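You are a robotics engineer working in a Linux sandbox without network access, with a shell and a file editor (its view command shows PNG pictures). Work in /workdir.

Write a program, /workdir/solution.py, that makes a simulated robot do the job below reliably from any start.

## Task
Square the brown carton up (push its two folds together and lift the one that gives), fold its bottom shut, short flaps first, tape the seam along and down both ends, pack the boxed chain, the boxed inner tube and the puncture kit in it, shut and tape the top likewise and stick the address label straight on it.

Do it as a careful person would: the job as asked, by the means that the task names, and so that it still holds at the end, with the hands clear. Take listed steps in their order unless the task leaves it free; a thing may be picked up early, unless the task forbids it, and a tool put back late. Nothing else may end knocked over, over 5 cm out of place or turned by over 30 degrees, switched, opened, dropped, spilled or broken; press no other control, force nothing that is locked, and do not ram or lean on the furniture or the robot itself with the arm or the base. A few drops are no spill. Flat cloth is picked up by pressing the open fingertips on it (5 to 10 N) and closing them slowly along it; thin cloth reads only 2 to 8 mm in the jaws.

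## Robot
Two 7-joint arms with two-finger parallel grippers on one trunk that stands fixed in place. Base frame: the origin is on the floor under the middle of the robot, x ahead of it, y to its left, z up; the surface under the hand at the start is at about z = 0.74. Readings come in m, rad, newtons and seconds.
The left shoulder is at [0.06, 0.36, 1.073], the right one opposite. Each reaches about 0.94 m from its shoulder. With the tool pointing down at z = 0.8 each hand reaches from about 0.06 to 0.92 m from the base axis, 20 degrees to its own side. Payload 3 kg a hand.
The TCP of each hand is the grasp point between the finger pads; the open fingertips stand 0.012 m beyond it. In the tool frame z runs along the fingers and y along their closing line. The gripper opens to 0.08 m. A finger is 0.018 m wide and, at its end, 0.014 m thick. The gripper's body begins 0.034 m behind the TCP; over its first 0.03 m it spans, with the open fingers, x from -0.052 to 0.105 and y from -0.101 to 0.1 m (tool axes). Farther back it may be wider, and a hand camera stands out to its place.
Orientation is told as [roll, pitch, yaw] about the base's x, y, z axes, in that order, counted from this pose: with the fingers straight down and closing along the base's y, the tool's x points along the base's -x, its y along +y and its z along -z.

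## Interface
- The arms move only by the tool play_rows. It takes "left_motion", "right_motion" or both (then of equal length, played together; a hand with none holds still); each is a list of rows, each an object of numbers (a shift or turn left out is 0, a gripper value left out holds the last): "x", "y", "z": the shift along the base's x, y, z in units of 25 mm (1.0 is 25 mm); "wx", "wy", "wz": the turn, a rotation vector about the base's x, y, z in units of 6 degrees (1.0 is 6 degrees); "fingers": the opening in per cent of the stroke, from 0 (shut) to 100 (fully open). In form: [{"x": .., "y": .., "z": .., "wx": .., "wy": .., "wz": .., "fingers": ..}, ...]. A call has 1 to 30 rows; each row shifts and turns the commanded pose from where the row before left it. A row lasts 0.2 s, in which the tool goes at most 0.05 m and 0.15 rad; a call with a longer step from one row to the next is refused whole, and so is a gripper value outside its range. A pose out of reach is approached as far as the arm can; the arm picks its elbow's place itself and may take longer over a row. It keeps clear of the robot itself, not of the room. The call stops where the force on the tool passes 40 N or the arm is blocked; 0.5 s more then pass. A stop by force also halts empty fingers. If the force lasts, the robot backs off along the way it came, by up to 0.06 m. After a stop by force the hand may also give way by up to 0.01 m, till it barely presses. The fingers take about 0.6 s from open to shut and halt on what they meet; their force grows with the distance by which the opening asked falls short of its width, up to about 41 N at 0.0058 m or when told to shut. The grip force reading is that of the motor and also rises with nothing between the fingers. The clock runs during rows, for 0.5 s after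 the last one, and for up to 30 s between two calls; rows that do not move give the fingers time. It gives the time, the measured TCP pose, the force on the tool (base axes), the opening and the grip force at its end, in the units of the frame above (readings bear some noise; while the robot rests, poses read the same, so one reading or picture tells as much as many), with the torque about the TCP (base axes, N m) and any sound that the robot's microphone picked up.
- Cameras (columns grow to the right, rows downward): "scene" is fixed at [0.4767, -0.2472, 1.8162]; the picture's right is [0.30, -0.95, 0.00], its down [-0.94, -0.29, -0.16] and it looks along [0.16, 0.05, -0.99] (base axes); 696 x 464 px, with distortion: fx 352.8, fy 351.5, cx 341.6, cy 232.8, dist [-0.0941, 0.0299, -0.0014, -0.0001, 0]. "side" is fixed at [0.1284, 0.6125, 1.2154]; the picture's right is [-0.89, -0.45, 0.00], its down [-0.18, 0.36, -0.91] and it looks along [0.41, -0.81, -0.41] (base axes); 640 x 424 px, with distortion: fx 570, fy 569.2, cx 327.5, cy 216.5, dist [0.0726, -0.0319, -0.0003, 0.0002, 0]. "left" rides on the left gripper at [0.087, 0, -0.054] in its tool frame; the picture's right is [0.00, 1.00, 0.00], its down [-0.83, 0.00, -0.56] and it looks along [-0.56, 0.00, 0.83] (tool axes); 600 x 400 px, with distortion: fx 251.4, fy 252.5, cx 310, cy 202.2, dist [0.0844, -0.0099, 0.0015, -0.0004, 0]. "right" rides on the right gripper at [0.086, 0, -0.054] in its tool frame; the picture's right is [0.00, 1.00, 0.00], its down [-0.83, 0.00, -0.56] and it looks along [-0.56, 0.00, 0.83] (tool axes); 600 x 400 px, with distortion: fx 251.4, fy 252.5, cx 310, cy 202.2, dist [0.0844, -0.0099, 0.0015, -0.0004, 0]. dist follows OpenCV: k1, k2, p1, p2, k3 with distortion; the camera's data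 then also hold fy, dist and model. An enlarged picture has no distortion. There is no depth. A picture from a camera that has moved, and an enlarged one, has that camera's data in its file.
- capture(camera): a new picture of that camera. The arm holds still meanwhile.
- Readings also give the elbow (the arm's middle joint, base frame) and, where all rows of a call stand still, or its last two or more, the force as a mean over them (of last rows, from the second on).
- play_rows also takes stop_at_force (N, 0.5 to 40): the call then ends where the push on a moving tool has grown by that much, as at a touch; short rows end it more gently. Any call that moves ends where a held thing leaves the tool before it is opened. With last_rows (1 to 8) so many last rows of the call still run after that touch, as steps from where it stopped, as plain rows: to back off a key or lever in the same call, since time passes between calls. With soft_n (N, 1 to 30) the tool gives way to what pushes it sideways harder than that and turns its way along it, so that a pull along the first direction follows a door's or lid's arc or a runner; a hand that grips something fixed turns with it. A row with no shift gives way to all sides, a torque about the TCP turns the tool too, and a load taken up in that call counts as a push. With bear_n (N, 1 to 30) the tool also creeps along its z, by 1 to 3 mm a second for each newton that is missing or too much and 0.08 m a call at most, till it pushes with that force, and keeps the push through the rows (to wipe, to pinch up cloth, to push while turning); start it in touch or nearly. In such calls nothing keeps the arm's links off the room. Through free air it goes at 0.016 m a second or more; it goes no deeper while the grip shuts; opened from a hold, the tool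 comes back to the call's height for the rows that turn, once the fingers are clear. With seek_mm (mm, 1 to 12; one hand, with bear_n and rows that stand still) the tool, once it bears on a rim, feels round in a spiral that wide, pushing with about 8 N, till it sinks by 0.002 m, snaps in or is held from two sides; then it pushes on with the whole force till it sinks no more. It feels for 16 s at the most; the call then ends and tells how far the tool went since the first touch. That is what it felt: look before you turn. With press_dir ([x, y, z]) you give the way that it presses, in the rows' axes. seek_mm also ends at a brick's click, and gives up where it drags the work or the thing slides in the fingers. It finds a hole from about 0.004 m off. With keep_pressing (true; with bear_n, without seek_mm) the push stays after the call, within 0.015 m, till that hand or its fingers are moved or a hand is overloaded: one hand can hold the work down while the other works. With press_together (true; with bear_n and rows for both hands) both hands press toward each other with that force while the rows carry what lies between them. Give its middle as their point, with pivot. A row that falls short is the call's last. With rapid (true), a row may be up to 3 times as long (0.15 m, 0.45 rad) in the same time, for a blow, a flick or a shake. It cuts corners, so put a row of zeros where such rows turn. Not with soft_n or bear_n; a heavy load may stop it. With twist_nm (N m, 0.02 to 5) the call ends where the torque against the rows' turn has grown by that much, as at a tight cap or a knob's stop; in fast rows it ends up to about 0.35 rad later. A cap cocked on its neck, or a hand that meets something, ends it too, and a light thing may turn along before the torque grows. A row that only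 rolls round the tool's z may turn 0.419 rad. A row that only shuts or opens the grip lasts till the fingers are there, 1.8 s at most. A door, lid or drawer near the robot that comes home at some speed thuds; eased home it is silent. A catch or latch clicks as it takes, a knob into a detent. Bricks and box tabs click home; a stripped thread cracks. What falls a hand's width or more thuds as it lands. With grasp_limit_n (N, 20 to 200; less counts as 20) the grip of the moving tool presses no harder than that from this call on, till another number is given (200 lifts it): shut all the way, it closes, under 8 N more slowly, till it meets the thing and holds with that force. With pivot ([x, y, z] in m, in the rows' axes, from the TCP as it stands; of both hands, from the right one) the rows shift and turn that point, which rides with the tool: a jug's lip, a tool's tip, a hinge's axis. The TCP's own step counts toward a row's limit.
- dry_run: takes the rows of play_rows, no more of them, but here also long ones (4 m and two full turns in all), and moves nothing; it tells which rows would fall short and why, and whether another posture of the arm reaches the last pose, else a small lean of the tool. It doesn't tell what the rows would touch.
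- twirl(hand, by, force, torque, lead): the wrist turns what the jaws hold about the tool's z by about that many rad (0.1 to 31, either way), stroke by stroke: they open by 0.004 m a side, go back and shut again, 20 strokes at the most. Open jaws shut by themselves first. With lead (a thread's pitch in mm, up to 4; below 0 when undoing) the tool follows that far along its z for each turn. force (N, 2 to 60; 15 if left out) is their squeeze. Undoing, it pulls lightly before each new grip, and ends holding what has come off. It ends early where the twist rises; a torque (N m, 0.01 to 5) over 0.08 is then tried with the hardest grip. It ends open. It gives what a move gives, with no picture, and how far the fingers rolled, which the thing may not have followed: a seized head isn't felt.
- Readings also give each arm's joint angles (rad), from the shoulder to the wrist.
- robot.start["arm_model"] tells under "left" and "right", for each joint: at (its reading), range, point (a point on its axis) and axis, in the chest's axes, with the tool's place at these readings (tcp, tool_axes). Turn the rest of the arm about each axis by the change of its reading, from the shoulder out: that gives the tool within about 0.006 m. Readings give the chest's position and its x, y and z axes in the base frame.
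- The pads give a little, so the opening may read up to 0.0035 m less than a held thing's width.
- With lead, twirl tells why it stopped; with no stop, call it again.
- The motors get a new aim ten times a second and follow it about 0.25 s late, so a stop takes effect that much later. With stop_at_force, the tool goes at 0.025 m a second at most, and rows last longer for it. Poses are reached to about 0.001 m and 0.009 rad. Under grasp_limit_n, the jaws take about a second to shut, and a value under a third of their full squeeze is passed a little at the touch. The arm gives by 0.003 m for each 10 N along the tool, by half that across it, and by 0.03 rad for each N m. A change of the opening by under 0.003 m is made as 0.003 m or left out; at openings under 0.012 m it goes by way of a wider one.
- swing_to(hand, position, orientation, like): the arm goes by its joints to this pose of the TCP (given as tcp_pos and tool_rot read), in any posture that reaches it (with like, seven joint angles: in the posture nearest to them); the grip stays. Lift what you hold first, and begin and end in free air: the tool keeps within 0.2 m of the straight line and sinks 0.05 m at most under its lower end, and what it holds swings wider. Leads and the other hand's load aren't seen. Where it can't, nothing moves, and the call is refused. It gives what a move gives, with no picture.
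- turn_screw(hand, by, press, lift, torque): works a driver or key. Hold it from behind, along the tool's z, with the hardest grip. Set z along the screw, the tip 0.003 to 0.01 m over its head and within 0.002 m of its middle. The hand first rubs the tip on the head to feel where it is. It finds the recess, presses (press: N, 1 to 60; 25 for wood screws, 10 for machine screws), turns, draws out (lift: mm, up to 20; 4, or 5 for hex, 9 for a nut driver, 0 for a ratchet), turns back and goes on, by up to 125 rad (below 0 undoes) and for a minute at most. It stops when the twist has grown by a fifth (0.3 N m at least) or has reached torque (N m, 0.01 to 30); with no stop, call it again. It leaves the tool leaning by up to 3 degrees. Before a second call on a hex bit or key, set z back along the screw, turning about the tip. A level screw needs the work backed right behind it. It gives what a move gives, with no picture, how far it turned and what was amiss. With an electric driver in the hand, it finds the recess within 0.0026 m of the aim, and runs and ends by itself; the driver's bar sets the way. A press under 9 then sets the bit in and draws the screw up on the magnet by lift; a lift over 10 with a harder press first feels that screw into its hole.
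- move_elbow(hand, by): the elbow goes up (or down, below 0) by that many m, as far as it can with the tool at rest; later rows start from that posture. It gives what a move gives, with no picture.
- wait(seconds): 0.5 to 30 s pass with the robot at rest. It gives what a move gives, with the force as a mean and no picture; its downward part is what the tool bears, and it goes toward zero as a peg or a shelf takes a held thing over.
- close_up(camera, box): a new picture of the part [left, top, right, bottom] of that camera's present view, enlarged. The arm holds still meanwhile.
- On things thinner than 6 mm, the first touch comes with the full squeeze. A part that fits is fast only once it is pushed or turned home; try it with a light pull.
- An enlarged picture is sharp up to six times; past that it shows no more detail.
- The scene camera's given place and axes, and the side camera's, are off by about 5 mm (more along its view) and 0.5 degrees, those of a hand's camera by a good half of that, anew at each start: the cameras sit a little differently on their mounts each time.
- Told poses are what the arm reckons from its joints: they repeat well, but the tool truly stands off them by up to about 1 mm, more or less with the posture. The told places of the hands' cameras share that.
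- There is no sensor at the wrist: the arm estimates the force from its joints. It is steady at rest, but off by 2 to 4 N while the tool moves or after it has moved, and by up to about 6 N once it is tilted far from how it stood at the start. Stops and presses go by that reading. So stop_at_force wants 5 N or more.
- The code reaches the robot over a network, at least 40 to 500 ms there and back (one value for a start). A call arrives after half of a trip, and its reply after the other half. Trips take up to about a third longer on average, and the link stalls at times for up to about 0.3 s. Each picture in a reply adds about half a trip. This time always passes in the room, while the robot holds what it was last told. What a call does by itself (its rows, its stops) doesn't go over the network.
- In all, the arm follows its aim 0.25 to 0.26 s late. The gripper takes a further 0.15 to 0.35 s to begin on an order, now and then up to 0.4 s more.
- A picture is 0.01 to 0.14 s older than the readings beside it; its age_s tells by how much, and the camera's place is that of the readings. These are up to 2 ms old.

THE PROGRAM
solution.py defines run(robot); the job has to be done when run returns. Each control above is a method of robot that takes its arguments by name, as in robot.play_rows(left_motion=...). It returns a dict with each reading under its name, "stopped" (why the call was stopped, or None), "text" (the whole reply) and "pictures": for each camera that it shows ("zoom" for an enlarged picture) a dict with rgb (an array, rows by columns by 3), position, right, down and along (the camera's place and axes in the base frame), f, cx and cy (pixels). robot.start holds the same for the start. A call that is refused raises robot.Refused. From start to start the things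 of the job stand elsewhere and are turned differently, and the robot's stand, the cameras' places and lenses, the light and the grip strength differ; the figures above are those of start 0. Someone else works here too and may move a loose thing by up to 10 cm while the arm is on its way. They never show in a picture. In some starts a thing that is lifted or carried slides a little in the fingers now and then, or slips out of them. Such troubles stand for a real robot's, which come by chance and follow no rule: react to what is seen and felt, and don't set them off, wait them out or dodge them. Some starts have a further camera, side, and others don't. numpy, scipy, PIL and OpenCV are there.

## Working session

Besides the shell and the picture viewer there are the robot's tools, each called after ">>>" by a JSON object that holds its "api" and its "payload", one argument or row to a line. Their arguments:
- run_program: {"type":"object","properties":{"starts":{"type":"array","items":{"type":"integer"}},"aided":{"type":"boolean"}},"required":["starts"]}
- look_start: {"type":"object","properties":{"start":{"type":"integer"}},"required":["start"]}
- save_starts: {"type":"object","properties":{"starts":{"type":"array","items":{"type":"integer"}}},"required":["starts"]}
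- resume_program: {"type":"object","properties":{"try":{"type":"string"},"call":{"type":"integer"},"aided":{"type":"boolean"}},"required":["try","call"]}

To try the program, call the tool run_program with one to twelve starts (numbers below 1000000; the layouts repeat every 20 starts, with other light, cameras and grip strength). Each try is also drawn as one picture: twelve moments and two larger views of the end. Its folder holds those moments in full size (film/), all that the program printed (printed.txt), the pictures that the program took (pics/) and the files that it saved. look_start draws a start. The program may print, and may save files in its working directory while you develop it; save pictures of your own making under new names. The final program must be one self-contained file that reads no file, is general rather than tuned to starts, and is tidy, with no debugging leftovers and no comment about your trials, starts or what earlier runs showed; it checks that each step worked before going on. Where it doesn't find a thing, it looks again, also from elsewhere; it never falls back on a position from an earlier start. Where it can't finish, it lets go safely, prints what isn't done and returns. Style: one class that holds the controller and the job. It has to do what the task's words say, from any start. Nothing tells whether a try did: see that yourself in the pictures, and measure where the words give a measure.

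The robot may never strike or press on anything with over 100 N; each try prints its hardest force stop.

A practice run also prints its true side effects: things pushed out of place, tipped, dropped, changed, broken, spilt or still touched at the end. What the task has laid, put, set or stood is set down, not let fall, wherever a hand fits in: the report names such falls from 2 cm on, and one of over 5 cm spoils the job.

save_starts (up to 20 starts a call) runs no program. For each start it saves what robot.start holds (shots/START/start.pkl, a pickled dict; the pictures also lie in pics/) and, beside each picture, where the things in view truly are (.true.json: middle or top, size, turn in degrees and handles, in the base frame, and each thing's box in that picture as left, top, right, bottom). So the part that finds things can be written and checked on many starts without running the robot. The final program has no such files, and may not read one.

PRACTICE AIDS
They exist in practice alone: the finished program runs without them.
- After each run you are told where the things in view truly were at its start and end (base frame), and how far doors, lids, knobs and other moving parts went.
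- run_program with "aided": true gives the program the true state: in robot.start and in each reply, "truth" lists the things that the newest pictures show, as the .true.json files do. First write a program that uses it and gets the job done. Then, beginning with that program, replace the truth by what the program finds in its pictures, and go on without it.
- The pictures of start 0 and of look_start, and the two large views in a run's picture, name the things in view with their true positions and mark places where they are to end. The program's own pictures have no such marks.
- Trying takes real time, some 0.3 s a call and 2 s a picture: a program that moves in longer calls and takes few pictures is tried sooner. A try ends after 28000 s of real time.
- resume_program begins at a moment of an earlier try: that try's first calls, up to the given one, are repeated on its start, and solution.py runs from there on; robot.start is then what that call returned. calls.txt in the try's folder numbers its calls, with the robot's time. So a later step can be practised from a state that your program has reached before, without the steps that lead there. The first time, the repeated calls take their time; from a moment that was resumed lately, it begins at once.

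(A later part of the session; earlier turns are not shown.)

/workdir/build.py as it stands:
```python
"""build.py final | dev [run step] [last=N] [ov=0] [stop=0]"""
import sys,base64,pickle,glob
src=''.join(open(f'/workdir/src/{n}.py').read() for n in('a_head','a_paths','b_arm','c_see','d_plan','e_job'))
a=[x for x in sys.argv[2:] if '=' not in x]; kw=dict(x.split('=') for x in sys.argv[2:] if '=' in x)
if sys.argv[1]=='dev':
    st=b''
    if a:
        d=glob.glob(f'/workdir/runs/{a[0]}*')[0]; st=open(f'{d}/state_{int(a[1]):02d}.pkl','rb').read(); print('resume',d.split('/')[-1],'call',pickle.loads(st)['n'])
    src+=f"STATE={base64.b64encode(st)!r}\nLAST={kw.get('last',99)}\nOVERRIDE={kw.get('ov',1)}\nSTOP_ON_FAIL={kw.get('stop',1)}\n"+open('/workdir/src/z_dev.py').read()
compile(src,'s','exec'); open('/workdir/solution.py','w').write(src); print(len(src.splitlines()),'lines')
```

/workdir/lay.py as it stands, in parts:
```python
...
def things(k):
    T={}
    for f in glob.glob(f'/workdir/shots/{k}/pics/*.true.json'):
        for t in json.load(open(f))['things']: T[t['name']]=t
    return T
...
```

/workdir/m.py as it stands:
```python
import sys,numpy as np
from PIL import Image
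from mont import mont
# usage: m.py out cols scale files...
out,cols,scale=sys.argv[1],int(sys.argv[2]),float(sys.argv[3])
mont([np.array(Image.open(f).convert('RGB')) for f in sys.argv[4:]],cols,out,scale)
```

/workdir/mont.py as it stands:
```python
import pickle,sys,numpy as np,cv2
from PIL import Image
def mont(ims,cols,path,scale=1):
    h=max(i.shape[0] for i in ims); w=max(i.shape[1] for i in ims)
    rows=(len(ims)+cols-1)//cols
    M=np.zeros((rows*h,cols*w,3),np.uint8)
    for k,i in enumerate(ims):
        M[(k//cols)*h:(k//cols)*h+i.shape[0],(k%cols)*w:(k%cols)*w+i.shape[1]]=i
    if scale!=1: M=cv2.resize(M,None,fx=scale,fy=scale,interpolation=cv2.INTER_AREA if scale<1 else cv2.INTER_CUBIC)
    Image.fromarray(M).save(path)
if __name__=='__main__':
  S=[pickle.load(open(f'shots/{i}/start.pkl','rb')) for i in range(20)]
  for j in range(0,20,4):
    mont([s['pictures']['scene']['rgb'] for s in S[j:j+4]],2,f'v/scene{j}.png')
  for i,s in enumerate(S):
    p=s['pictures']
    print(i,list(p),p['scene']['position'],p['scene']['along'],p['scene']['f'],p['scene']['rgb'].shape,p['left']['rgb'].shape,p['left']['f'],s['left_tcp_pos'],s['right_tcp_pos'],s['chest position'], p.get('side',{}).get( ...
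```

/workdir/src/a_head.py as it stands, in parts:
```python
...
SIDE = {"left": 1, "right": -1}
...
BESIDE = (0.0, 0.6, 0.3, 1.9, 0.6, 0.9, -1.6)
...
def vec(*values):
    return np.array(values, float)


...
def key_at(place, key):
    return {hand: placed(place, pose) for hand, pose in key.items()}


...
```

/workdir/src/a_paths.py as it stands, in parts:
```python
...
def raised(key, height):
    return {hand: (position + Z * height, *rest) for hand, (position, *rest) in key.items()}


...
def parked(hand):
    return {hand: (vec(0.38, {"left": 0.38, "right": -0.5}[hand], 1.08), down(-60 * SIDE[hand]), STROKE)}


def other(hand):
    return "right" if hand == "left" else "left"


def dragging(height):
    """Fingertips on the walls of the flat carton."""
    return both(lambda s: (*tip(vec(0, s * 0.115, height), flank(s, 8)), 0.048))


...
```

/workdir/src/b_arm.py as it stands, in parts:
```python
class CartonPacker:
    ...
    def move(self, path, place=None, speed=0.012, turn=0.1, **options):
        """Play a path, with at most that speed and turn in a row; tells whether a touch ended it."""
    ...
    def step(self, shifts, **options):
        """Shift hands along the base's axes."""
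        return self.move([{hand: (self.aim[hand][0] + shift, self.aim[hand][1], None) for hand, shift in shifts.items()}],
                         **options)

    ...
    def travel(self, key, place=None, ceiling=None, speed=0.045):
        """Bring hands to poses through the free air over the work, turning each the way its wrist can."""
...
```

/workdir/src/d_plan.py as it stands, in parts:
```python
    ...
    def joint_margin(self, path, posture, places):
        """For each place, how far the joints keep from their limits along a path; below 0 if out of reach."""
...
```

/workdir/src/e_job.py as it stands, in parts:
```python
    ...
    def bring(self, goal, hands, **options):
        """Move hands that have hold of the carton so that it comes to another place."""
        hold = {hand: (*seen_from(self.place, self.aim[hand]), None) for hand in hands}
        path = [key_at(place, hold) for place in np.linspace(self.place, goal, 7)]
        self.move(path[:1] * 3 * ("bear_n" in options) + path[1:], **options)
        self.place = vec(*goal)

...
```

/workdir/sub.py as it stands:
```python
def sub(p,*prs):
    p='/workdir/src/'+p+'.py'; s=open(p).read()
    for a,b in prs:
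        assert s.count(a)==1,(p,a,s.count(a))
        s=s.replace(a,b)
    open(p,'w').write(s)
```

>>> {"api": "run_program", "payload": {
  "starts": [0,14,7],
  "aided": true
}}

```text
start 0: the program ran to its end; ended at 68 s after 27 calls; force stops 1, the hardest at 40 N; side effects: parcel gun is still touched; picture: runs/048_start0/film.png
truly, at the start (base frame, m): brown carton middle [0.511, -0.184, 0.742], turned -100.0 degrees; boxed chain middle [0.505, 0.109, 0.757], turned -4.0 degrees; brown carton inside top [0.472, -0.177, 0.819], turned -100.0 degrees; boxed inner tube middle [0.51, 0.189, 0.766], turned -4.0 degrees; puncture kit middle [0.499, 0.03, 0.756], turned -4.0 degrees; address label middle [0.719, -0.411, 0.815], turned -76.0 degrees; brown carton back bottom flap middle [0.402, -0.316, 0.751], turned to 0.0 degrees (shut 90.0, open 0.0); brown carton right bottom flap middle [0.399, -0.352, 0.744], turned to -0.0 degrees (shut 90.0, open 0.0); brown carton back wall middle [0.484, -0.331, 0.751], turned to 178.0 degrees (shut 90.0, open 0.0); folded orange t-shirt middle [0.76, 0.207, 0.771], turned -89.0 degrees; brown carton back top flap middle [0.567, -0.346, 0.751], turned to 0.0 degrees (shut 90.0, open 0.0); folded orange t-shirt middle [0.768, 0.212, 0.75], turned -91.0 degrees; order tray middle [0.505, 0.109, 0.747], turned -94.0 degrees; brown carton front bottom flap middle [0.429, -0.169, 0.742], turned to 0.0 degrees (shut 90.0, open 0.0); brown carton left bottom flap middle [0.439, -0.135, 0.749], turned to 0.0 degrees (shut 90.0, open 0.0); brown carton left wall middle [0.517, -0.149, 0.749], turned to 2.0 degrees (shut 90.0, open 0.0)
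truly, at the end (base frame, m): brown carton middle [0.511, -0.184, 0.742], turned -100.0 degrees; boxed chain middle [0.505, 0.109, 0.757], turned -4.0 degrees; brown carton inside top [0.472, -0.177, 0.818], turned -100.0 degrees; boxed inner tube middle [0.51, 0.189, 0.766], turned -4.0 degrees; puncture kit middle [0.499, 0.03, 0.756], turned -4.0 degrees; address label middle [0.719, -0.411, 0.815], turned -76.0 degrees; brown carton left wall middle [0.517, -0.149, 0.748], turned to 2.0 degrees (shut 90.0, open 0.0); brown carton right wall middle [0.478, -0.366, 0.744], turned to 2.0 degrees (shut 90.0, open 0.0); brown carton left bottom flap middle [0.439, -0.135, 0.748], turned to 0.0 degrees (shut 90.0, open 0.0); brown carton right bottom flap middle [0.399, -0.351, 0.744], turned to -0.0 degrees (shut 90.0, open 0.0); brown carton left top flap middle [0.596, -0.164, 0.748], turned to 0.0 degrees (shut 90.0, open 0.0); brown carton right top flap middle [0.557, -0.38, 0.744], turned to -0.0 degrees (shut 90.0, open 0.0); brown carton back wall middle [0.484, -0.331, 0.751], turned to 178.0 degrees (shut 90.0, open 0.0); brown carton front bottom flap middle [0.429, -0.169, 0.742], turned to -0.0 degrees (shut 90.0, open 0.0); brown carton back bottom flap middle [0.402, -0.316, 0.751], turned to 0.0 degrees (shut 90.0, open 0.0); brown carton back top flap middle [0.567, -0.346, 0.751], turned to 0.0 degrees (shut 90.0, open 0.0)
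truly, parts that move: brown carton back bottom flap turns from 90 (shut) to 0 (open) degrees: 0 at the start, 0 to 0 on the way, 0 at the end; brown carton right bottom flap turns from 90 (shut) to 0 (open) degrees: -0 at the start, -0 to -0 on the way, -0 at the end; brown carton back wall turns from 90 (shut) to 0 (open) degrees: 178 at the start, 178 to 178 on the way, 178 at the end; brown carton back top flap turns from 90 (shut) to 0 (open) degrees: 0 at the start, 0 to 0 on the way, 0 at the end; brown carton front bottom flap turns from 90 (shut) to 0 (open) degrees: 0 at the start, 0 to 0 on the way, -0 at the end; brown carton left bottom flap turns from 90 (shut) to 0 (open) degrees: 0 at the start, 0 to 0 on the way, 0 at the end; brown carton left wall turns from 90 (shut) to 0 (open) degrees: 2 at the start, 2 to 2 on the way, 2 at the end; brown carton front top flap turns from 90 (shut) to 0 (open) degrees: 0 at the start, 0 to 0 on the way, -0 at the end

start 14: the program ran to its end; ended at 319 s after 109 calls; force stops 0; side effects: none; picture: runs/048_start14/film.png
truly, at the start (base frame, m): brown carton middle [0.569, -0.099, 0.742], turned -86.0 degrees; boxed chain middle [0.553, 0.209, 0.757], turned 4.0 degrees; brown carton inside top [0.53, -0.102, 0.819], turned -86.0 degrees; boxed inner tube middle [0.547, 0.289, 0.766], turned 4.0 degrees; puncture kit middle [0.56, 0.129, 0.756], turned 4.0 degrees; address label middle [0.744, -0.305, 0.815], turned -98.0 degrees; brown carton back wall middle [0.579, -0.249, 0.751], turned to 178.0 degrees (shut 90.0, open 0.0); brown carton back top flap middle [0.663, -0.244, 0.751], turned to 0.0 degrees (shut 90.0, open 0.0); brown carton right wall middle [0.581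, -0.284, 0.744], turned to 2.0 degrees (shut 90.0, open 0.0); brown carton right top flap middle [0.661, -0.279, 0.744], turned to 0.0 degrees (shut 90.0, open 0.0); brown carton back bottom flap middle [0.495, -0.254, 0.751], turned to 0.0 degrees (shut 90.0, open 0.0); order tray middle [0.553, 0.209, 0.747], turned -86.0 degrees; brown carton right bottom flap middle [0.501, -0.289, 0.744], turned to -0.0 degrees (shut 90.0, open 0.0); label feeder middle [0.769, -0.309, 0.777], turned -98.0 degrees; brown carton front top flap middle [0.653, -0.094, 0.742], turned to 0.0 degrees (shut 90.0, open 0.0); brown carton left wall middle [0.567, -0.064, 0.749], turned to 2.0 degrees (shut 90.0, open 0.0)
truly, at the end (base frame, m): brown carton middle [0.683, 0.056, 0.757], turned 139.0 degrees; boxed chain middle [0.553, 0.209, 0.757], turned 4.0 degrees; brown carton inside top [0.717, 0.079, 0.833], turned 139.0 degrees; boxed inner tube middle [0.547, 0.289, 0.766], turned 4.0 degrees; puncture kit middle [0.554, 0.124, 0.756], turned 2.0 degrees; address label middle [0.744, -0.305, 0.815], turned -98.0 degrees; brown carton back top flap middle [0.641, -0.019, 0.908], turned to 1.5 degrees (shut 90.0, open 0.0); brown carton back wall middle [0.697, 0.044, 0.909], turned to 90.8 degrees (shut 90.0, open 0.0); brown carton right top flap middle [0.555, 0.063, 0.848], turned to 1.4 degrees (shut 90.0, open 0.0); brown carton right wall middle [0.607, 0.123, 0.848], turned to 89.2 degrees (shut 90.0, open 0.0); brown carton right bottom flap middle [0.663, 0.13, 0.843], turned to 88.8 degrees (shut 90.0, open 0.0); brown carton back bottom flap middle [0.74, 0.098, 0.879], turned to 52.0 degrees (shut 90.0, open 0.0); brown carton left top flap middle [0.72, -0.083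, 0.818], turned to 0.0 degrees (shut 90.0, open 0.0); brown carton left wall middle [0.773, -0.023, 0.818], turned to 89.2 degrees (shut 90.0, open 0.0); label feeder middle [0.769, -0.309, 0.777], turned -98.0 degrees; brown carton front top flap middle [0.628, -0.007, 0.757], turned to 1.2 degrees (shut 90.0, open 0.0)
truly, parts that move: brown carton back wall turns from 90 (shut) to 0 (open) degrees: 178 at the start, 45 to 178 on the way, 90.8 at the end; brown carton back top flap turns from 90 (shut) to 0 (open) degrees: 0 at the start, 0 to 3.9 on the way, 1.5 at the end; brown carton right wall turns from 90 (shut) to 0 (open) degrees: 2 at the start, 2 to 135 on the way, 89.2 at the end; brown carton right top flap turns from 90 (shut) to 0 (open) degrees: 0 at the start, 0 to 1.4 on the way, 1.4 at the end; brown carton back bottom flap turns from 90 (shut) to 0 (open) degrees: 0 at the start, -1.9 to 89.9 on the way, 52 at the end; brown carton right bottom flap turns from 90 (shut) to 0 (open) degrees: -0 at the start, -0 to 150.4 on the way, 88.8 at the end; brown carton front top flap turns from 90 (shut) to 0 (open) degrees: 0 at the start, 0 to 3.5 on the way, 1.2 at the end; brown carton left wall turns from 90 (shut) to 0 (open) degrees: 2 at the start, 2 to 135 on the way, 89.2 at the end

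start 7: the program ran to its end; ended at 112 s after 46 calls; force stops 0; side effects: none; picture: runs/048_start7/film.png
truly, at the start (base frame, m): brown carton middle [0.705, -0.182, 0.742], turned -96.0 degrees; boxed chain middle [0.637, 0.103, 0.757], turned 2.0 degrees; brown carton inside top [0.665, -0.178, 0.818], turned -96.0 degrees; boxed inner tube middle [0.634, 0.183, 0.766], turned 2.0 degrees; puncture kit middle [0.639, 0.023, 0.756], turned 2.0 degrees; address label middle [0.856, -0.407, 0.815], turned -91.0 degrees; order tray middle [0.637, 0.103, 0.747], turned -88.0 degrees; brown carton back bottom flap middle [0.606, -0.322, 0.751], turned to 0.0 degrees (shut 90.0, open 0.0); brown carton right bottom flap middle [0.606, -0.358, 0.744], turned to -0.0 degrees (shut 90.0, open 0.0); brown carton front bottom flap middle [0.621, -0.173, 0.742], turned to 0.0 degrees (shut 90.0, open 0.0); brown carton left bottom flap middle [0.629, -0.139, 0.748], turned to 0.0 degrees (shut 90.0, open 0.0); brown carton back wall middle [0.689, -0.331, 0.751], turned to 178.0 degrees (shut 90.0, open 0.0); brown carton left wall middle [0.708, -0.147, 0.748], turned to 2.0 degrees (shut 90.0, open 0.0); brown carton back top flap middle [0.773, -0.34, 0.751], turned to 0.0 degrees (shut 90.0, open 0.0); brown carton front top flap middle [0.788, -0.191, 0.742], turned to 0.0 degrees (shut 90.0, open 0.0); brown carton left top flap middle [0.788, -0.155, 0.748], turned to 0.0 degrees (shut 90.0, open 0.0)
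truly, at the end (base frame, m): brown carton middle [0.705, -0.182, 0.742], turned -96.0 degrees; boxed chain middle [0.637, 0.103, 0.757], turned 2.0 degrees; brown carton inside top [0.665, -0.178, 0.818], turned -96.0 degrees; boxed inner tube middle [0.634, 0.183, 0.766], turned 2.0 degrees; puncture kit middle [0.639, 0.023, 0.756], turned 2.0 degrees; address label middle [0.856, -0.407, 0.815], turned -91.0 degrees; brown carton left bottom flap middle [0.629, -0.139, 0.748], turned to 0.0 degrees (shut 90.0, open 0.0); brown carton front bottom flap middle [0.621, -0.173, 0.742], turned to 0.0 degrees (shut 90.0, open 0.0); brown carton right bottom flap middle [0.606, -0.357, 0.744], turned to 0.0 degrees (shut 90.0, open 0.0); brown carton back bottom flap middle [0.606, -0.322, 0.751], turned to 0.0 degrees (shut 90.0, open 0.0); brown carton right wall middle [0.685, -0.366, 0.744], turned to 2.0 degrees (shut 90.0, open 0.0); brown carton left wall middle [0.708, -0.147, 0.748], turned to 2.0 degrees (shut 90.0, open 0.0); brown carton back wall middle [0.689, -0.331, 0.751], turned to 178.0 degrees (shut 90.0, open 0.0); brown carton right top flap middle [0.765, -0.374, 0.744], turned to 0.0 degrees (shut 90.0, open 0.0); brown carton back top flap middle [0.772, -0.34, 0.751], turned to 0.0 degrees (shut 90.0, open 0.0); brown carton left top flap middle [0.788, -0.155, 0.748], turned to 0.0 degrees (shut 90.0, open 0.0)
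truly, parts that move: brown carton back bottom flap turns from 90 (shut) to 0 (open) degrees: 0 at the start, 0 to 0 on the way, 0 at the end; brown carton right bottom flap turns from 90 (shut) to 0 (open) degrees: -0 at the start, -0 to -0 on the way, 0 at the end; brown carton front bottom flap turns from 90 (shut) to 0 (open) degrees: 0 at the start, 0 to 0 on the way, 0 at the end; brown carton left bottom flap turns from 90 (shut) to 0 (open) degrees: 0 at the start, 0 to 0 on the way, 0 at the end; brown carton back wall turns from 90 (shut) to 0 (open) degrees: 178 at the start, 178 to 178 on the way, 178 at the end; brown carton left wall turns from 90 (shut) to 0 (open) degrees: 2 at the start, 2 to 2 on the way, 2 at the end; brown carton back top flap turns from 90 (shut) to 0 (open) degrees: 0 at the start, 0 to 0 on the way, 0 at the end; brown carton front top flap turns from 90 (shut) to 0 (open) degrees: 0 at the start, 0 to 0 on the way, 0 at the end
```

```bash
cd /workdir && for k in 0 7; do cat runs/048_start$k/log.txt | cut -c1-220; done; sed -n '/^\[4\]/,$p' runs/048_start14/log.txt | cut -c1-220; tail -n 6 runs/048_start0/trace.txt | cut -c1-200;  tail -n 22 runs/048_start7/trace.txt | grep -v capture| cut -c1-150
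```

```text
[0] find the things call 0 t0 real 0
[1] square the carton up call 12 t14 real 48
   rec[14] tape gun (0.461,-0.562,-88.3) q0.56 err [ 0.1 -0.6 -0.3]
   rec[25] flat carton (0.495,-0.257,-9.7) q0.31 err [-3.1  0.5  0.3]
   room 0.42 29
   stop call 26: stopped in row 5 (right hand): the force on the tool passed its limit at 40 N (the readings are from after the stop); the commande
   FAIL Failure('stopped in row 5 (right hand): the force on the tool passed its limit at 40 N (the readings are from after the stop); the commanded pose is now the measured one') ['f:1522', 'square_up:1160', 'travel:598
END call 27 t68 real 85
[0] find the things call 0 t0 real 0
[1] square the carton up call 12 t14 real 44
   rec[14] tape gun (0.630,-0.590,-78.6) q0.53 err [-0.5  1.3 -0.6]
   rec[25] flat carton (0.696,-0.257,-5.7) q0.28 err [-1.4 -0.8  0.3]
   plan (0.696,-0.257,-5.7) -> (0.570,-0.274,1.0) [np.float64(0.53)] 5s
   text call 27: left hand out of reach, approached as far as the arm can: row 2 (row 2: the arm is stretched; short by 0.007 m and 0.0 rad)
   text call 28: left hand out of reach, approached as far as the arm can: row 2 (row 2: the arm is stretched; short by 0.0 m and 0.0 rad)
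   rec[31] flat carton (0.699,-0.256,-4.9) q0.28 err [2.2 0.6 1.1]
   plan (0.699,-0.256,-4.9) -> (0.570,-0.274,1.0) [np.float64(0.53)] 3s
   text call 32: left hand out of reach, approached as far as the arm can: row 7 (row 7: the arm is stretched; short by 0.011 m and 0.0 rad)
   text call 33: left hand out of reach, approached as far as the arm can: row 1 (row 1: the arm is stretched; short by 0.006 m and 0.0 rad)
   text call 35: left hand out of reach, approached as far as the arm can: row 2 (row 2: the arm is stretched; short by 0.0 m and 0.0 rad)
   rec[38] flat carton (0.697,-0.257,-6.0) q0.28 err [ 0.4 -0.8  0. ]
   plan (0.697,-0.257,-6.0) -> (0.570,-0.274,1.0) [np.float64(0.53)] 3s
   text call 39: left hand out of reach, approached as far as the arm can: row 7 (row 7: the arm is stretched; short by 0.021 m and 0.0 rad)
   text call 40: left hand out of reach, approached as far as the arm can: row 1 (row 1: the arm is stretched; short by 0.011 m and 0.0 rad)
   text call 42: left hand out of reach, approached as far as the arm can: row 2 (row 2: the arm is stretched; short by 0.0 m and 0.0 rad)
   rec[45] flat carton (0.697,-0.260,-5.9) q0.28 err [-0.6 -3.7  0.1]
   FAIL Failure('there is no room to work') ['f:1522', 'square_up:1158', 'make_room:1508', 'make_room:1119']
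END call 46 t108 real 126
[4] fold the long bottom flaps call 59 t165 real 166
   plan (0.551,-0.200,-92.5) -> (0.590,-0.050,-9.0) [np.float64(0.82), np.float64(0.74)] 6s
   see[69] inverted r0.018 (0.595,-0.052,-9.4) [90 90  0  0 -1] q0.28 dguess [ 4 -2  0] | err [ 0.  -0.5 -0.4] true [91. 91. -0.  0. -3.] 2s
   room 0.86 
   see[77] inverted r0.018 (0.595,-0.054,-9.7) [92 92 53 50 -1] q0.31 dguess [ 0 -2  0] | err [ 0.  -0.5  0.3] true [91. 90. 53. 52. -2.] 2s
[5] tape the bottom call 77 t221 real 220
   room 0.85 
   rec[81] tape gun (0.537,-0.560,-105.7) q0.55 err [-0.4  0.2 -0.7]
   rec[83] tape gun (0.537,-0.560,-105.7) q0.55 err [-0.4  0.2 -0.7]
   see[108] inverted r0.018 (0.598,-0.069,-1.9) [ 90  90 101  92  -1] q0.12 dguess [  3 -15   8] | err [ -92.3 -119.3   39.1] true [nan nan  2. 52. -1.] BAD 3s
   FAIL Failure('the tape does not hold the flaps') ['f:1522', 'tape:1288']
END call 109 t314 real 313
22 t56 play_rows step put_down r p[ 0.442 -0.581  0.82 ] F[-1.0, -1.9, 1.3] g0.07 q[-0.71  0.22  0.17  2.59 -0.12  0.34  1.09] bB0 bT0 bW178 rB-0 rT-0 [('rton', [0.511, -0.184, 0.742], -100.0, 0)]
23 t62 play_rows travel find_flat l p[ 0.525 -0.096  0.906] F[1.2, 0.3, -0.3] g0.0479 q[ 0.33  0.52  0.46  1.87 -0.16  0.73 -0.91] r p[ 0.467 -0.413  0.91 ] F[-3.0, -1.1, -0.2] g0.0479 q[-0.49 -0.12  
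24 t0 capture find_flat square_up bB0 bT0 bW178 fB-0 fT-0 lB0 lT0 lW2 rB-0 rT-0 [('rton', [0.511, -0.184, 0.742], -100.0, 0)]
25 t0 capture find_flat square_up bB0 bT0 bW178 fB-0 lB0 lT0 lW2 rB-0 rT-0 rW2 [('rton', [0.511, -0.184, 0.742], -100.0, 0)]
26 t68 play_rows travel square_up l p[ 0.528 -0.057  0.78 ] F[-0.3, -0.3, -0.8] g0.0479 q[ 0.34  0.71  0.36  1.94 -0.24  0.47 -0.91] r p[ 0.46  -0.457  0.789] F[-1.8, -0.2, 2.8] g0.0479 q[-0.58  0.29 
27 t0 capture perform run bB0 bT0 bW178 fB-0 lB0 lT0 lW2 rB-0 rT-0 rW2 [('rton', [0.511, -0.184, 0.742], -100.0, 0)]
26 t71 play_rows travel drag l p[ 0.706 -0.141  0.783] F[0.6, 1.3, 0.0] g0.048 q[ 0.56  1.44  0.25  0.49 -0.14  1.15 -1.03] r p[ 0.684 -0.373  0.783] 
27 t72 play_rows drag carry l p[ 0.705 -0.139  0.777] F[0.4, -0.6, 0.1] g0.048 q[ 0.56  1.44  0.25  0.5  -0.14  1.14 -1.03] r p[ 0.684 -0.373  0.77 ] 
28 t73 play_rows bring drag l p[ 0.705 -0.139  0.772] F[1.5, 2.7, -0.2] g0.048 q[ 0.56  1.46  0.25  0.48 -0.14  1.14 -1.03] r p[ 0.684 -0.373  0.768] 
29 t76 play_rows travel find_flat l p[ 0.567 -0.114  0.904] F[0.2, 0.4, -2.0] g0.048 q[ 0.47  0.61  0.3   1.7  -0.1   0.76 -0.77] r p[ 0.572 -0.434  0
32 t86 play_rows travel drag l p[ 0.708 -0.139  0.793] F[1.1, 0.2, -1.2] g0.048 q[ 0.56  1.45  0.25  0.45 -0.14  1.19 -1.02] r p[ 0.69  -0.372  0.783]
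33 t86 play_rows travel drag l p[ 0.707 -0.138  0.787] F[-0.6, 2.1, -0.1] g0.048 q[ 0.57  1.42  0.21  0.51 -0.09  1.15 -1.03] bB0 bT0 bW178 fB0 lB0 lT
34 t88 play_rows drag carry l p[ 0.706 -0.137  0.769] F[0.4, 2.2, 0.4] g0.048 q[ 0.58  1.45  0.17  0.49 -0.05  1.13 -1.04] r p[ 0.69  -0.372  0.765] F
35 t89 play_rows bring drag l p[ 0.705 -0.137  0.766] F[1.4, 3.5, 1.3] g0.048 q[ 0.58  1.46  0.17  0.49 -0.05  1.13 -1.04] r p[ 0.69  -0.372  0.765] F
36 t92 play_rows travel find_flat l p[ 0.567 -0.114  0.904] F[-1.5, 1.1, 0.3] g0.048 q[ 0.6   0.59  0.16  1.7   0.02  0.76 -0.84] r p[ 0.572 -0.434  0
39 t102 play_rows travel drag l p[ 0.708 -0.14   0.802] F[-1.2, 0.9, -1.6] g0.048 q[ 0.59  1.45  0.15  0.41 -0.02  1.22 -1.06] r p[ 0.685 -0.373  0.78
40 t102 play_rows travel drag l p[ 0.707 -0.139  0.792] F[1.5, 0.1, 0.6] g0.048 q[ 0.59  1.42  0.14  0.5  -0.02  1.16 -1.06] bB0 bT0 bW178 fB0 lB0 lT0
41 t104 play_rows drag carry l p[ 0.705 -0.138  0.775] F[-0.9, 0.6, -0.3] g0.048 q[ 0.59  1.45  0.15  0.48 -0.03  1.15 -1.06] r p[ 0.685 -0.373  0.764
42 t105 play_rows bring drag l p[ 0.704 -0.138  0.77 ] F[-1.1, 1.7, -0.9] g0.048 q[ 0.59  1.44  0.15  0.51 -0.03  1.13 -1.06] r p[ 0.684 -0.373  0.763
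43 t108 play_rows travel find_flat l p[ 0.568 -0.113  0.905] F[-0.5, 0.9, -0.3] g0.048 q[ 0.6   0.59  0.15  1.7   0.03  0.76 -0.85] r p[ 0.572 -0.433 
```

```bash
cd /workdir && sed -n '78,$p' runs/048_start14/trace.txt | grep -v capture| sed 's/ q\[[^]]*\]//g; s/play_rows //' | cut -c1-250; python3 m.py /tmp/a.png 2 1 runs/048_start0/film/11*.png $(ls runs/048_start0/pics/*.png | tail -3)
```

```text
78 t228 travel tape l p[ 0.537 -0.045  1.004] F[-0.8, 0.8, -0.9] g0.0799 r p[ 0.38  -0.499  1.079] F[-1.0, 1.8, -1.3] g0.0799 bB53 bT1 bW92 fB52 fT0 lB90 lW88 rB91 rT0 rW88 [('rton', [0.61, 0.022, 0.861], 170.0, 90)]
79 t231 tape f l p[ 0.538 -0.046  0.924] F[-1.3, 0.6, 11.2] g0.0612 bB89 bT1 bW93 fB90 fT0 lB90 lW87 rB91 rT0 rW87 [('rton', [0.61, 0.021, 0.861], 171.0, 90)]
80 t237 travel take_gun r p[ 0.531 -0.533  0.908] F[-2.7, 1.7, -0.5] g0.05 bB90 bT1 bW93 fB90 fT0 lB90 rB91 rT0 rW87 [('rton', [0.61, 0.021, 0.861], 171.0, 90)]
82 t240 travel take_gun r p[ 0.529 -0.516  0.907] F[-1.1, 3.1, 0.7] g0.05 bB90 bT1 bW93 fB90 fT0 lB90 rB91 rT0 rW87 [('rton', [0.61, 0.021, 0.861], 171.0, 90)]
84 t243 take take_gun r p[ 0.53  -0.516  0.801] F[-2.2, 1.4, 0.7] g0.05 bB90 bT1 bW93 fB90 fT0 lB90 rB91 rT0 rW87 [('rton', [0.61, 0.021, 0.861], 171.0, 90)]
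85 t245 gently take r p[ 0.529 -0.516  0.766] F[-1.5, 1.6, 0.9] g0.05 bB90 bT1 bW93 fB90 fT0 lB90 rB91 rT0 rW87 [('rton', [0.61, 0.021, 0.861], 171.0, 90)]
86 t247 take take_gun r p[ 0.529 -0.516  0.767] F[-0.8, 1.3, 1.1] g0.022 bB90 bT1 bW93 fB90 fT0 lB90 rB91 rT0 rW87 [('rton', [0.61, 0.021, 0.861], 171.0, 90)]
87 t249 take take_gun r p[ 0.53  -0.516  0.806] F[0.6, 1.2, 0.1] g0.05 bB90 bT1 bW93 fB90 fT0 lB90 rB91 rT0 rW87 [('rton', [0.61, 0.021, 0.861], 171.0, 90), (' gun', [0.535, -0.558, 0.769], -106.0, 0)]
88 t254 travel tape r p[ 0.768 -0.081  1.132] F[-2.0, -2.1, 1.0] g0.05 bB90 bT1 bW93 fB90 fT0 lB90 lW87 rB91 rT0 rW87 [('rton', [0.61, 0.021, 0.861], 171.0, 90)]
89 t256 tape f r p[ 0.763 -0.08   1.042] F[-2.0, -2.2, 2.6] g0.05 bB90 bT1 bW93 fB90 fT0 lB90 lW87 rB91 rT0 rW87 [('rton', [0.61, 0.021, 0.861], 171.0, 90)]
90 t260 tape f r p[ 0.736 -0.075  1.098] F[-2.9, -3.1, 0.0] g0.05 bB90 bT1 bW93 fB90 fT0 lB90 lW87 rB91 rT0 rW87 [('rton', [0.61, 0.021, 0.861], 171.0, 90)]
91 t264 tape f r p[ 0.625 -0.058  1.098] F[-0.2, -2.5, 0.5] g0.05 bB90 bT1 bW93 fB90 fT0 lB90 lW87 rB91 rT0 rW87 [('rton', [0.61, 0.021, 0.861], 171.0, 90)]
92 t265 tape f l p[ 0.537 -0.045  0.954] F[0.0, 0.3, 0.1] g0.0619 bB56 bT1 bW93 fB57 fT1 lB90 lW87 rB91 rT0 rW87 [('rton', [0.61, 0.022, 0.861], 171.0, 90)]
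93 t271 tape f l p[0.606 0.006 0.947] F[-0.7, 4.0, 5.1] g0.0799 bB52 bT1 bW88 fT4 lB89 lT0 lW92 rB89 rT1 rW92 [('rton', [0.69, 0.065, 0.759], 138.0, 8)]
94 t272 tape f l p[0.609 0.007 0.935] F[0.3, 3.4, 25.8] g0.0799 bB52 bT1 bW88 fT2 lB89 lT0 lW92 rB89 rT1 rW92 [('rton', [0.69, 0.064, 0.758], 138.0, 8)]
95 t278 tape f r p[ 0.353 -0.01   1.039] F[-3.0, -3.5, 0.9] g0.05 bB52 bT1 bW88 fT1 lB89 lT0 lW92 rB89 rT1 rW92 [('rton', [0.688, 0.062, 0.757], 139.0, 7)]
96 t283 tape f r p[ 0.34  -0.008  0.975] F[-1.2, -2.6, 1.2] g0.05 bB52 bT2 bW88 fT1 lB89 lT0 lW92 rB89 rT1 rW92 [('rton', [0.685, 0.059, 0.756], 139.0, 7)]
97 t288 tape f r p[ 0.38  -0.014  1.032] F[-1.2, -2.7, 1.3] g0.05 bB52 bT3 bW88 fT1 lB89 lT0 lW92 rB89 rT1 rW92 [('rton', [0.684, 0.057, 0.756], 139.0, 7)]
98 t292 tape f r p[ 0.441 -0.229  1.153] F[-4.1, -1.6, 0.7] g0.05 bB52 bT4 bW88 fT1 lB89 lT0 lW92 rB89 rT1 rW92 [('rton', [0.684, 0.056, 0.756], 139.0, 7)]
99 t294 tape f l p[0.625 0.143 1.042] F[-1.2, 1.8, -0.7] g0.0799 bB52 bT2 bW91 fB52 lB89 lW89 rB89 rT1 rW89 [('rton', [0.683, 0.056, 0.757], 139.0, 8)]
100 t299 travel put_down r p[ 0.531 -0.472  0.796] F[-1.0, 1.0, 0.5] g0.05 bB52 bT2 bW91 fB52 lB89 rB89 rT1 rW89 [('rton', [0.683, 0.056, 0.757], 139.0, 8), (' gun', [0.535, -0.558, 0.769], -106.0, 0)]
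101 t300 put_down tape r p[ 0.531 -0.472  0.779] F[-2.8, 1.4, 0.6] g0.05 bB52 bT2 bW91 fB52 lB89 rB89 rT1 rW89 [('rton', [0.683, 0.056, 0.757], 139.0, 8), (' gun', [0.535, -0.558, 0.769], -106.0, 0)]
102 t302 put_down tape r p[ 0.531 -0.472  0.761] F[-0.8, 2.7, 2.7] g0.05 bB52 bT2 bW91 fB52 lB89 rB89 rT1 rW89 [('rton', [0.683, 0.056, 0.757], 139.0, 8), (' gun', [0.535, -0.558, 0.769], -106.0, 0)]
103 t304 put_down tape r p[ 0.531 -0.472  0.761] F[-0.7, 2.7, 2.5] g0.0698 bB52 bT2 bW91 fB52 lB89 rB89 rT1 rW89 [('rton', [0.683, 0.056, 0.757], 139.0, 8), (' gun', [0.535, -0.558, 0.769], -106.0, 0)]
104 t305 step put_down r p[ 0.531 -0.472  0.821] F[-1.2, 1.3, -1.5] g0.0698 bB52 bT2 bW91 fB52 lB89 rB89 rT1 rW89 [('rton', [0.683, 0.056, 0.757], 139.0, 8)]
105 t312 travel watch l p[0.544 0.094 1.101] F[-0.6, 2.7, -0.4] g0.0799 r p[ 0.636 -0.237  1.064] F[-1.1, -0.5, 0.4] g0.0799 bB52 bT2 bW91 lB89 lT0 lW89 rB89 rT1 rW89 [('rton', [0.683, 0.056, 0.757], 139.0, 8)]
106 t314 travel watch l p[0.529 0.085 1.113] F[-0.2, 1.2, -1.7] g0.0799 r p[ 0.657 -0.19   1.112] F[-1.9, -0.5, -0.5] g0.0799 bB52 bT2 bW91 fT1 lT0 lW89 rB89 rT1 rW89 [('rton', [0.683, 0.056, 0.757], 139.0, 8)]
```

View /tmp/a.png

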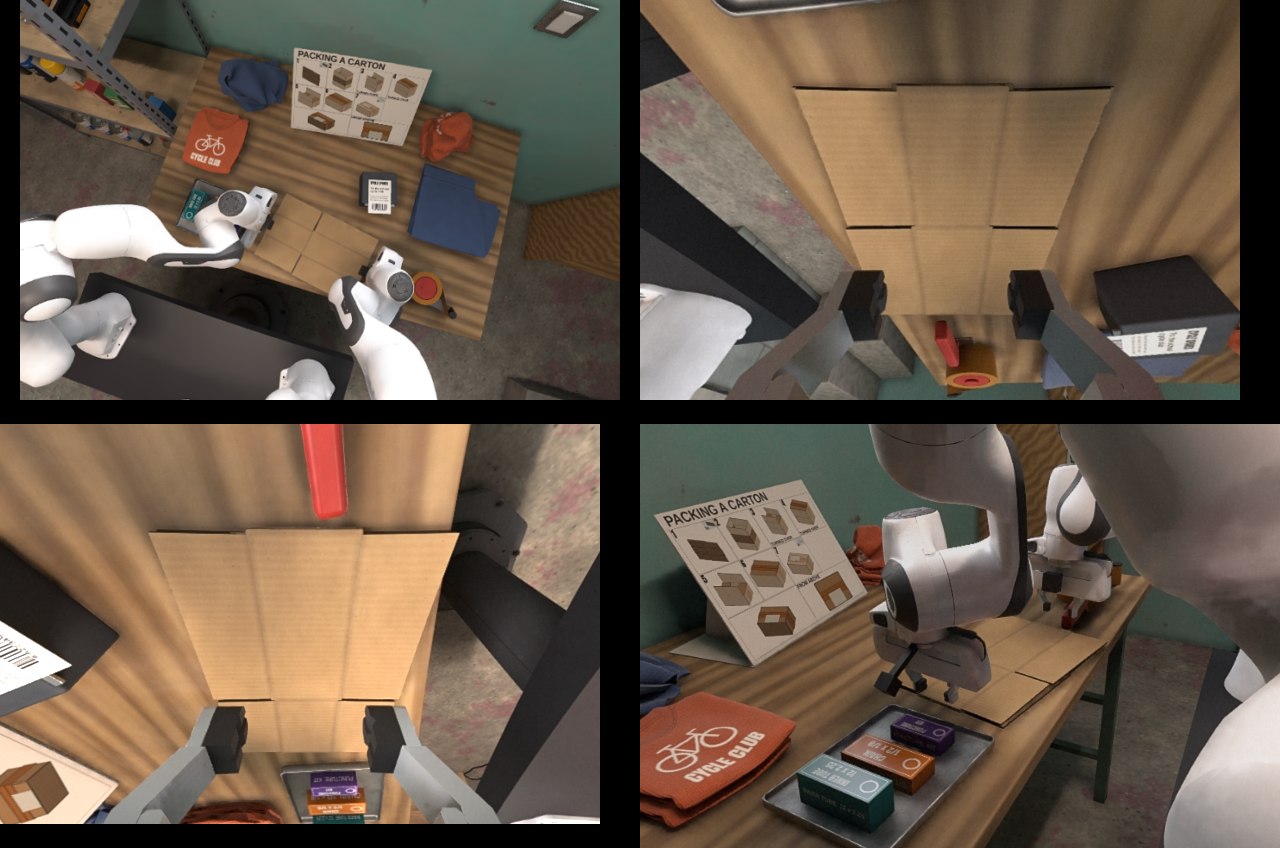

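```bash
cd /workdir && python3 - <<'E'
from sub import sub
sub('e_job',
('''        self.move([raised(key, lift)], self.things[name])
''','''        self.step({hand: Z * lift})
'''),
('''        self.travel(dragging(0.03), self.place)
        self.move([dragging(0.012)], self.place, 0.006)
        self.bring(goal, SIDE, speed=0.008, turn=0.04, bear_n=7)
''','''        """Slide the flat carton under the fingertips; where only one hand reaches it, without turning it."""
        key, aside = dragging(0.115), {}
        if self.joint_margin([key], BESIDE, self.place[None])[0] < 0.05:
            hand = "left" if self.place[1] > 0 else "right"
            key, aside, goal = {hand: dragging(0)[hand]}, parked(other(hand)), vec(*goal[:2], self.place[2])
        self.travel(key_at(self.place, raised(key, 0.018)) | aside)
        self.move([key], self.place, 0.006)
        self.bring(goal, key, speed=0.008, turn=0.04, bear_n=7)
'''),
("for _ in range(3):\n            rating","for _ in range(4):\n            rating"))
sub('a_paths',('def dragging(height):','def dragging(half):'),('vec(0, s * 0.115, height)','vec(0, s * half, 0.012)'))
E
python3 build.py dev
```

```text
1540 lines
```

>>> {"api": "run_program", "payload": {
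  "starts": [0,14,7],
  "aided": true
}}

```text
start 0: the program ran to its end; ended at 385 s after 133 calls; force stops 0; side effects: none; picture: runs/049_start0/film.png
truly, at the start (base frame, m): brown carton middle [0.511, -0.184, 0.742], turned -100.0 degrees; boxed chain middle [0.505, 0.109, 0.757], turned -4.0 degrees; brown carton inside top [0.472, -0.177, 0.819], turned -100.0 degrees; boxed inner tube middle [0.51, 0.189, 0.766], turned -4.0 degrees; puncture kit middle [0.499, 0.03, 0.756], turned -4.0 degrees; address label middle [0.719, -0.411, 0.815], turned -76.0 degrees; brown carton back bottom flap middle [0.402, -0.316, 0.751], turned to 0.0 degrees (shut 90.0, open 0.0); brown carton right bottom flap middle [0.399, -0.352, 0.744], turned to -0.0 degrees (shut 90.0, open 0.0); brown carton back wall middle [0.484, -0.331, 0.751], turned to 178.0 degrees (shut 90.0, open 0.0); folded orange t-shirt middle [0.76, 0.207, 0.771], turned -89.0 degrees; brown carton back top flap middle [0.567, -0.346, 0.751], turned to 0.0 degrees (shut 90.0, open 0.0); folded orange t-shirt middle [0.768, 0.212, 0.75], turned -91.0 degrees; order tray middle [0.505, 0.109, 0.747], turned -94.0 degrees; brown carton front bottom flap middle [0.429, -0.169, 0.742], turned to 0.0 degrees (shut 90.0, open 0.0); brown carton left bottom flap middle [0.439, -0.135, 0.749], turned to 0.0 degrees (shut 90.0, open 0.0); brown carton left wall middle [0.517, -0.149, 0.749], turned to 2.0 degrees (shut 90.0, open 0.0)
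truly, at the end (base frame, m): brown carton middle [0.571, -0.106, 0.787], turned -8.0 degrees; boxed chain middle [0.505, 0.109, 0.757], turned -4.0 degrees; brown carton inside top [0.56, -0.182, 0.748], turned -8.0 degrees; boxed inner tube middle [0.51, 0.189, 0.766], turned -4.0 degrees; puncture kit middle [0.499, 0.03, 0.756], turned -4.0 degrees; address label middle [0.719, -0.411, 0.815], turned -76.0 degrees; brown carton front top flap middle [0.575, -0.076, 0.856], turned to -52.4 degrees (shut 90.0, open 0.0); brown carton back top flap middle [0.547, -0.289, 0.856], turned to -53.1 degrees (shut 90.0, open 0.0); brown carton left top flap middle [0.45, -0.167, 0.867], turned to 0.0 degrees (shut 90.0, open 0.0); brown carton right top flap middle [0.671, -0.198, 0.867], turned to 1.3 degrees (shut 90.0, open 0.0); brown carton back wall middle [0.551, -0.259, 0.787], turned to 90.7 degrees (shut 90.0, open 0.0); brown carton left wall middle [0.45, -0.167, 0.787], turned to 89.3 degrees (shut 90.0, open 0.0); brown carton right wall middle [0.672, -0.198, 0.787], turned to 89.3 degrees (shut 90.0, open 0.0); label feeder middle [0.744, -0.405, 0.777], turned -76.0 degrees; brown carton left bottom flap middle [0.488, -0.172, 0.746], turned to 90.0 degrees (shut 90.0, open 0.0); brown carton right bottom flap middle [0.634, -0.193, 0.746], turned to 90.0 degrees (shut 90.0, open 0.0)
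truly, parts that move: brown carton back bottom flap turns from 90 (shut) to 0 (open) degrees: 0 at the start, -1.9 to 90.4 on the way, 90.1 at the end; brown carton right bottom flap turns from 90 (shut) to 0 (open) degrees: -0 at the start, -0 to 151.6 on the way, 90 at the end; brown carton back wall turns from 90 (shut) to 0 (open) degrees: 178 at the start, 45 to 178 on the way, 90.7 at the end; brown carton back top flap turns from 90 (shut) to 0 (open) degrees: 0 at the start, -54.8 to 1.5 on the way, -53.1 at the end; brown carton front bottom flap turns from 90 (shut) to 0 (open) degrees: 0 at the start, 0 to 90.4 on the way, 90.3 at the end; brown carton left bottom flap turns from 90 (shut) to 0 (open) degrees: 0 at the start, 0 to 150.3 on the way, 90 at the end; brown carton left wall turns from 90 (shut) to 0 (open) degrees: 2 at the start, 2 to 135 on the way, 89.3 at the end; brown carton front top flap turns from 90 (shut) to 0 (open) degrees: 0 at the start, -53.2 to 0.7 on the way, -52.4 at the end

start 14: the program ran to its end; ended at 757 s after 253 calls; force stops 0; side effects: none; picture: runs/049_start14/film.png
truly, at the start (base frame, m): brown carton middle [0.569, -0.099, 0.742], turned -86.0 degrees; boxed chain middle [0.553, 0.209, 0.757], turned 4.0 degrees; brown carton inside top [0.53, -0.102, 0.819], turned -86.0 degrees; boxed inner tube middle [0.547, 0.289, 0.766], turned 4.0 degrees; puncture kit middle [0.56, 0.129, 0.756], turned 4.0 degrees; address label middle [0.744, -0.305, 0.815], turned -98.0 degrees; brown carton back wall middle [0.579, -0.249, 0.751], turned to 178.0 degrees (shut 90.0, open 0.0); brown carton back top flap middle [0.663, -0.244, 0.751], turned to 0.0 degrees (shut 90.0, open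 0.0); brown carton right wall middle [0.581, -0.284, 0.744], turned to 2.0 degrees (shut 90.0, open 0.0); brown carton right top flap middle [0.661, -0.279, 0.744], turned to 0.0 degrees (shut 90.0, open 0.0); brown carton back bottom flap middle [0.495, -0.254, 0.751], turned to 0.0 degrees (shut 90.0, open 0.0); order tray middle [0.553, 0.209, 0.747], turned -86.0 degrees; brown carton right bottom flap middle [0.501, -0.289, 0.744], turned to -0.0 degrees (shut 90.0, open 0.0); label feeder middle [0.769, -0.309, 0.777], turned -98.0 degrees; brown carton front top flap middle [0.653, -0.094, 0.742], turned to 0.0 degrees (shut 90.0, open 0.0); brown carton left wall middle [0.567, -0.064, 0.749], turned to 2.0 degrees (shut 90.0, open 0.0)
truly, at the end (base frame, m): brown carton middle [0.594, -0.08, 0.787], turned -2.0 degrees; boxed chain middle [0.541, -0.154, 0.76], turned -94.0 degrees; brown carton inside top [0.591, -0.157, 0.748], turned -2.0 degrees; boxed inner tube middle [0.602, -0.156, 0.766], turned -93.0 degrees; puncture kit middle [0.655, -0.159, 0.759], turned -93.0 degrees; address label middle [0.597, -0.193, 0.835], turned -92.0 degrees; red tape gun middle [0.542, -0.515, 0.769], turned -99.0 degrees; order tray middle [0.553, 0.209, 0.747], turned -86.0 degrees; brown carton back top flap middle [0.594, -0.196, 0.833], turned to 90.2 degrees (shut 90.0, open 0.0); brown carton back wall middle [0.592, -0.234, 0.787], turned to 91.8 degrees (shut 90.0, open 0.0)
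truly, parts that move: brown carton back wall turns from 90 (shut) to 0 (open) degrees: 178 at the start, 45 to 178 on the way, 91.8 at the end; brown carton back top flap turns from 90 (shut) to 0 (open) degrees: 0 at the start, -132.2 to 90.3 on the way, 90.2 at the end; brown carton right wall turns from 90 (shut) to 0 (open) degrees: 2 at the start, 2 to 135 on the way, 88.2 at the end; brown carton right top flap turns from 90 (shut) to 0 (open) degrees: 0 at the start, -1.3 to 134.7 on the way, 90 at the end; brown carton back bottom flap turns from 90 (shut) to 0 (open) degrees: 0 at the start, -2 to 90.3 on the way, 90 at the end; brown carton right bottom flap turns from 90 (shut) to 0 (open) degrees: -0 at the start, -0 to 150.4 on the way, 89.7 at the end; brown carton front top flap turns from 90 (shut) to 0 (open) degrees: 0 at the start, -131.1 to 90.3 on the way, 90.3 at the end; brown carton left wall turns from 90 (shut) to 0 (open) degrees: 2 at the start, 2 to 135 on the way, 88.2 at the end
label [ 0.59712312 -0.19395722 -1.91953033] [ 0.5915     -0.1563     -2.52127521] 0.6273326167353878
The carton is packed, taped and labelled.

start 7: the program ran to its end; ended at 769 s after 270 calls; force stops 0; side effects: none; picture: runs/049_start7/film.png
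truly, at the start (base frame, m): brown carton middle [0.705, -0.182, 0.742], turned -96.0 degrees; boxed chain middle [0.637, 0.103, 0.757], turned 2.0 degrees; brown carton inside top [0.665, -0.178, 0.818], turned -96.0 degrees; boxed inner tube middle [0.634, 0.183, 0.766], turned 2.0 degrees; puncture kit middle [0.639, 0.023, 0.756], turned 2.0 degrees; address label middle [0.856, -0.407, 0.815], turned -91.0 degrees; order tray middle [0.637, 0.103, 0.747], turned -88.0 degrees; brown carton back bottom flap middle [0.606, -0.322, 0.751], turned to 0.0 degrees (shut 90.0, open 0.0); brown carton right bottom flap middle [0.606, -0.358, 0.744], turned to -0.0 degrees (shut 90.0, open 0.0); brown carton front bottom flap middle [0.621, -0.173, 0.742], turned to 0.0 degrees (shut 90.0, open 0.0); brown carton left bottom flap middle [0.629, -0.139, 0.748], turned to 0.0 degrees (shut 90.0, open 0.0); brown carton back wall middle [0.689, -0.331, 0.751], turned to 178.0 degrees (shut 90.0, open 0.0); brown carton left wall middle [0.708, -0.147, 0.748], turned to 2.0 degrees (shut 90.0, open 0.0); brown carton back top flap middle [0.773, -0.34, 0.751], turned to 0.0 degrees (shut 90.0, open 0.0); brown carton front top flap middle [0.788, -0.191, 0.742], turned to 0.0 degrees (shut 90.0, open 0.0); brown carton left top flap middle [0.788, -0.155, 0.748], turned to 0.0 degrees (shut 90.0, open 0.0)
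truly, at the end (base frame, m): brown carton middle [0.622, -0.186, 0.787], turned -11.0 degrees; boxed chain middle [0.557, -0.255, 0.76], turned -100.0 degrees; brown carton inside top [0.608, -0.261, 0.748], turned -11.0 degrees; boxed inner tube middle [0.616, -0.263, 0.766], turned -100.0 degrees; puncture kit middle [0.669, -0.271, 0.759], turned 79.0 degrees; address label middle [0.606, -0.298, 0.835], turned -100.0 degrees; brown carton back top flap middle [0.605, -0.3, 0.833], turned to 90.2 degrees (shut 90.0, open 0.0); brown carton left top flap middle [0.538, -0.247, 0.829], turned to 90.0 degrees (shut 90.0, open 0.0); brown carton back wall middle [0.598, -0.338, 0.787], turned to 91.6 degrees (shut 90.0, open 0.0); brown carton left wall middle [0.5, -0.241, 0.787], turned to 88.4 degrees (shut 90.0, open 0.0); red tape gun middle [0.632, -0.596, 0.769], turned -78.0 degrees; brown carton front top flap middle [0.615, -0.223, 0.833], turned to 90.3 degrees (shut 90.0, open 0.0); brown carton left bottom flap middle [0.538, -0.247, 0.745], turned to 89.7 degrees (shut 90.0, open 0.0)
truly, parts that move: brown carton back bottom flap turns from 90 (shut) to 0 (open) degrees: 0 at the start, -1.9 to 90.4 on the way, 90 at the end; brown carton right bottom flap turns from 90 (shut) to 0 (open) degrees: -0 at the start, -0 to 151 on the way, 89.7 at the end; brown carton front bottom flap turns from 90 (shut) to 0 (open) degrees: 0 at the start, 0 to 90.4 on the way, 90 at the end; brown carton left bottom flap turns from 90 (shut) to 0 (open) degrees: 0 at the start, 0 to 151.1 on the way, 89.7 at the end; brown carton back wall turns from 90 (shut) to 0 (open) degrees: 178 at the start, 45 to 178 on the way, 91.6 at the end; brown carton left wall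 turns from 90 (shut) to 0 (open) degrees: 2 at the start, 2 to 135 on the way, 88.4 at the end; brown carton back top flap turns from 90 (shut) to 0 (open) degrees: 0 at the start, -129.6 to 90.3 on the way, 90.2 at the end; brown carton front top flap turns from 90 (shut) to 0 (open) degrees: 0 at the start, -134.2 to 90.3 on the way, 90.3 at the end
label [  0.60672739  -0.29880323 -10.3135576 ] [ 0.61       -0.2627     -9.71181271] 0.6230463275202999
The carton is packed, taped and labelled.
```

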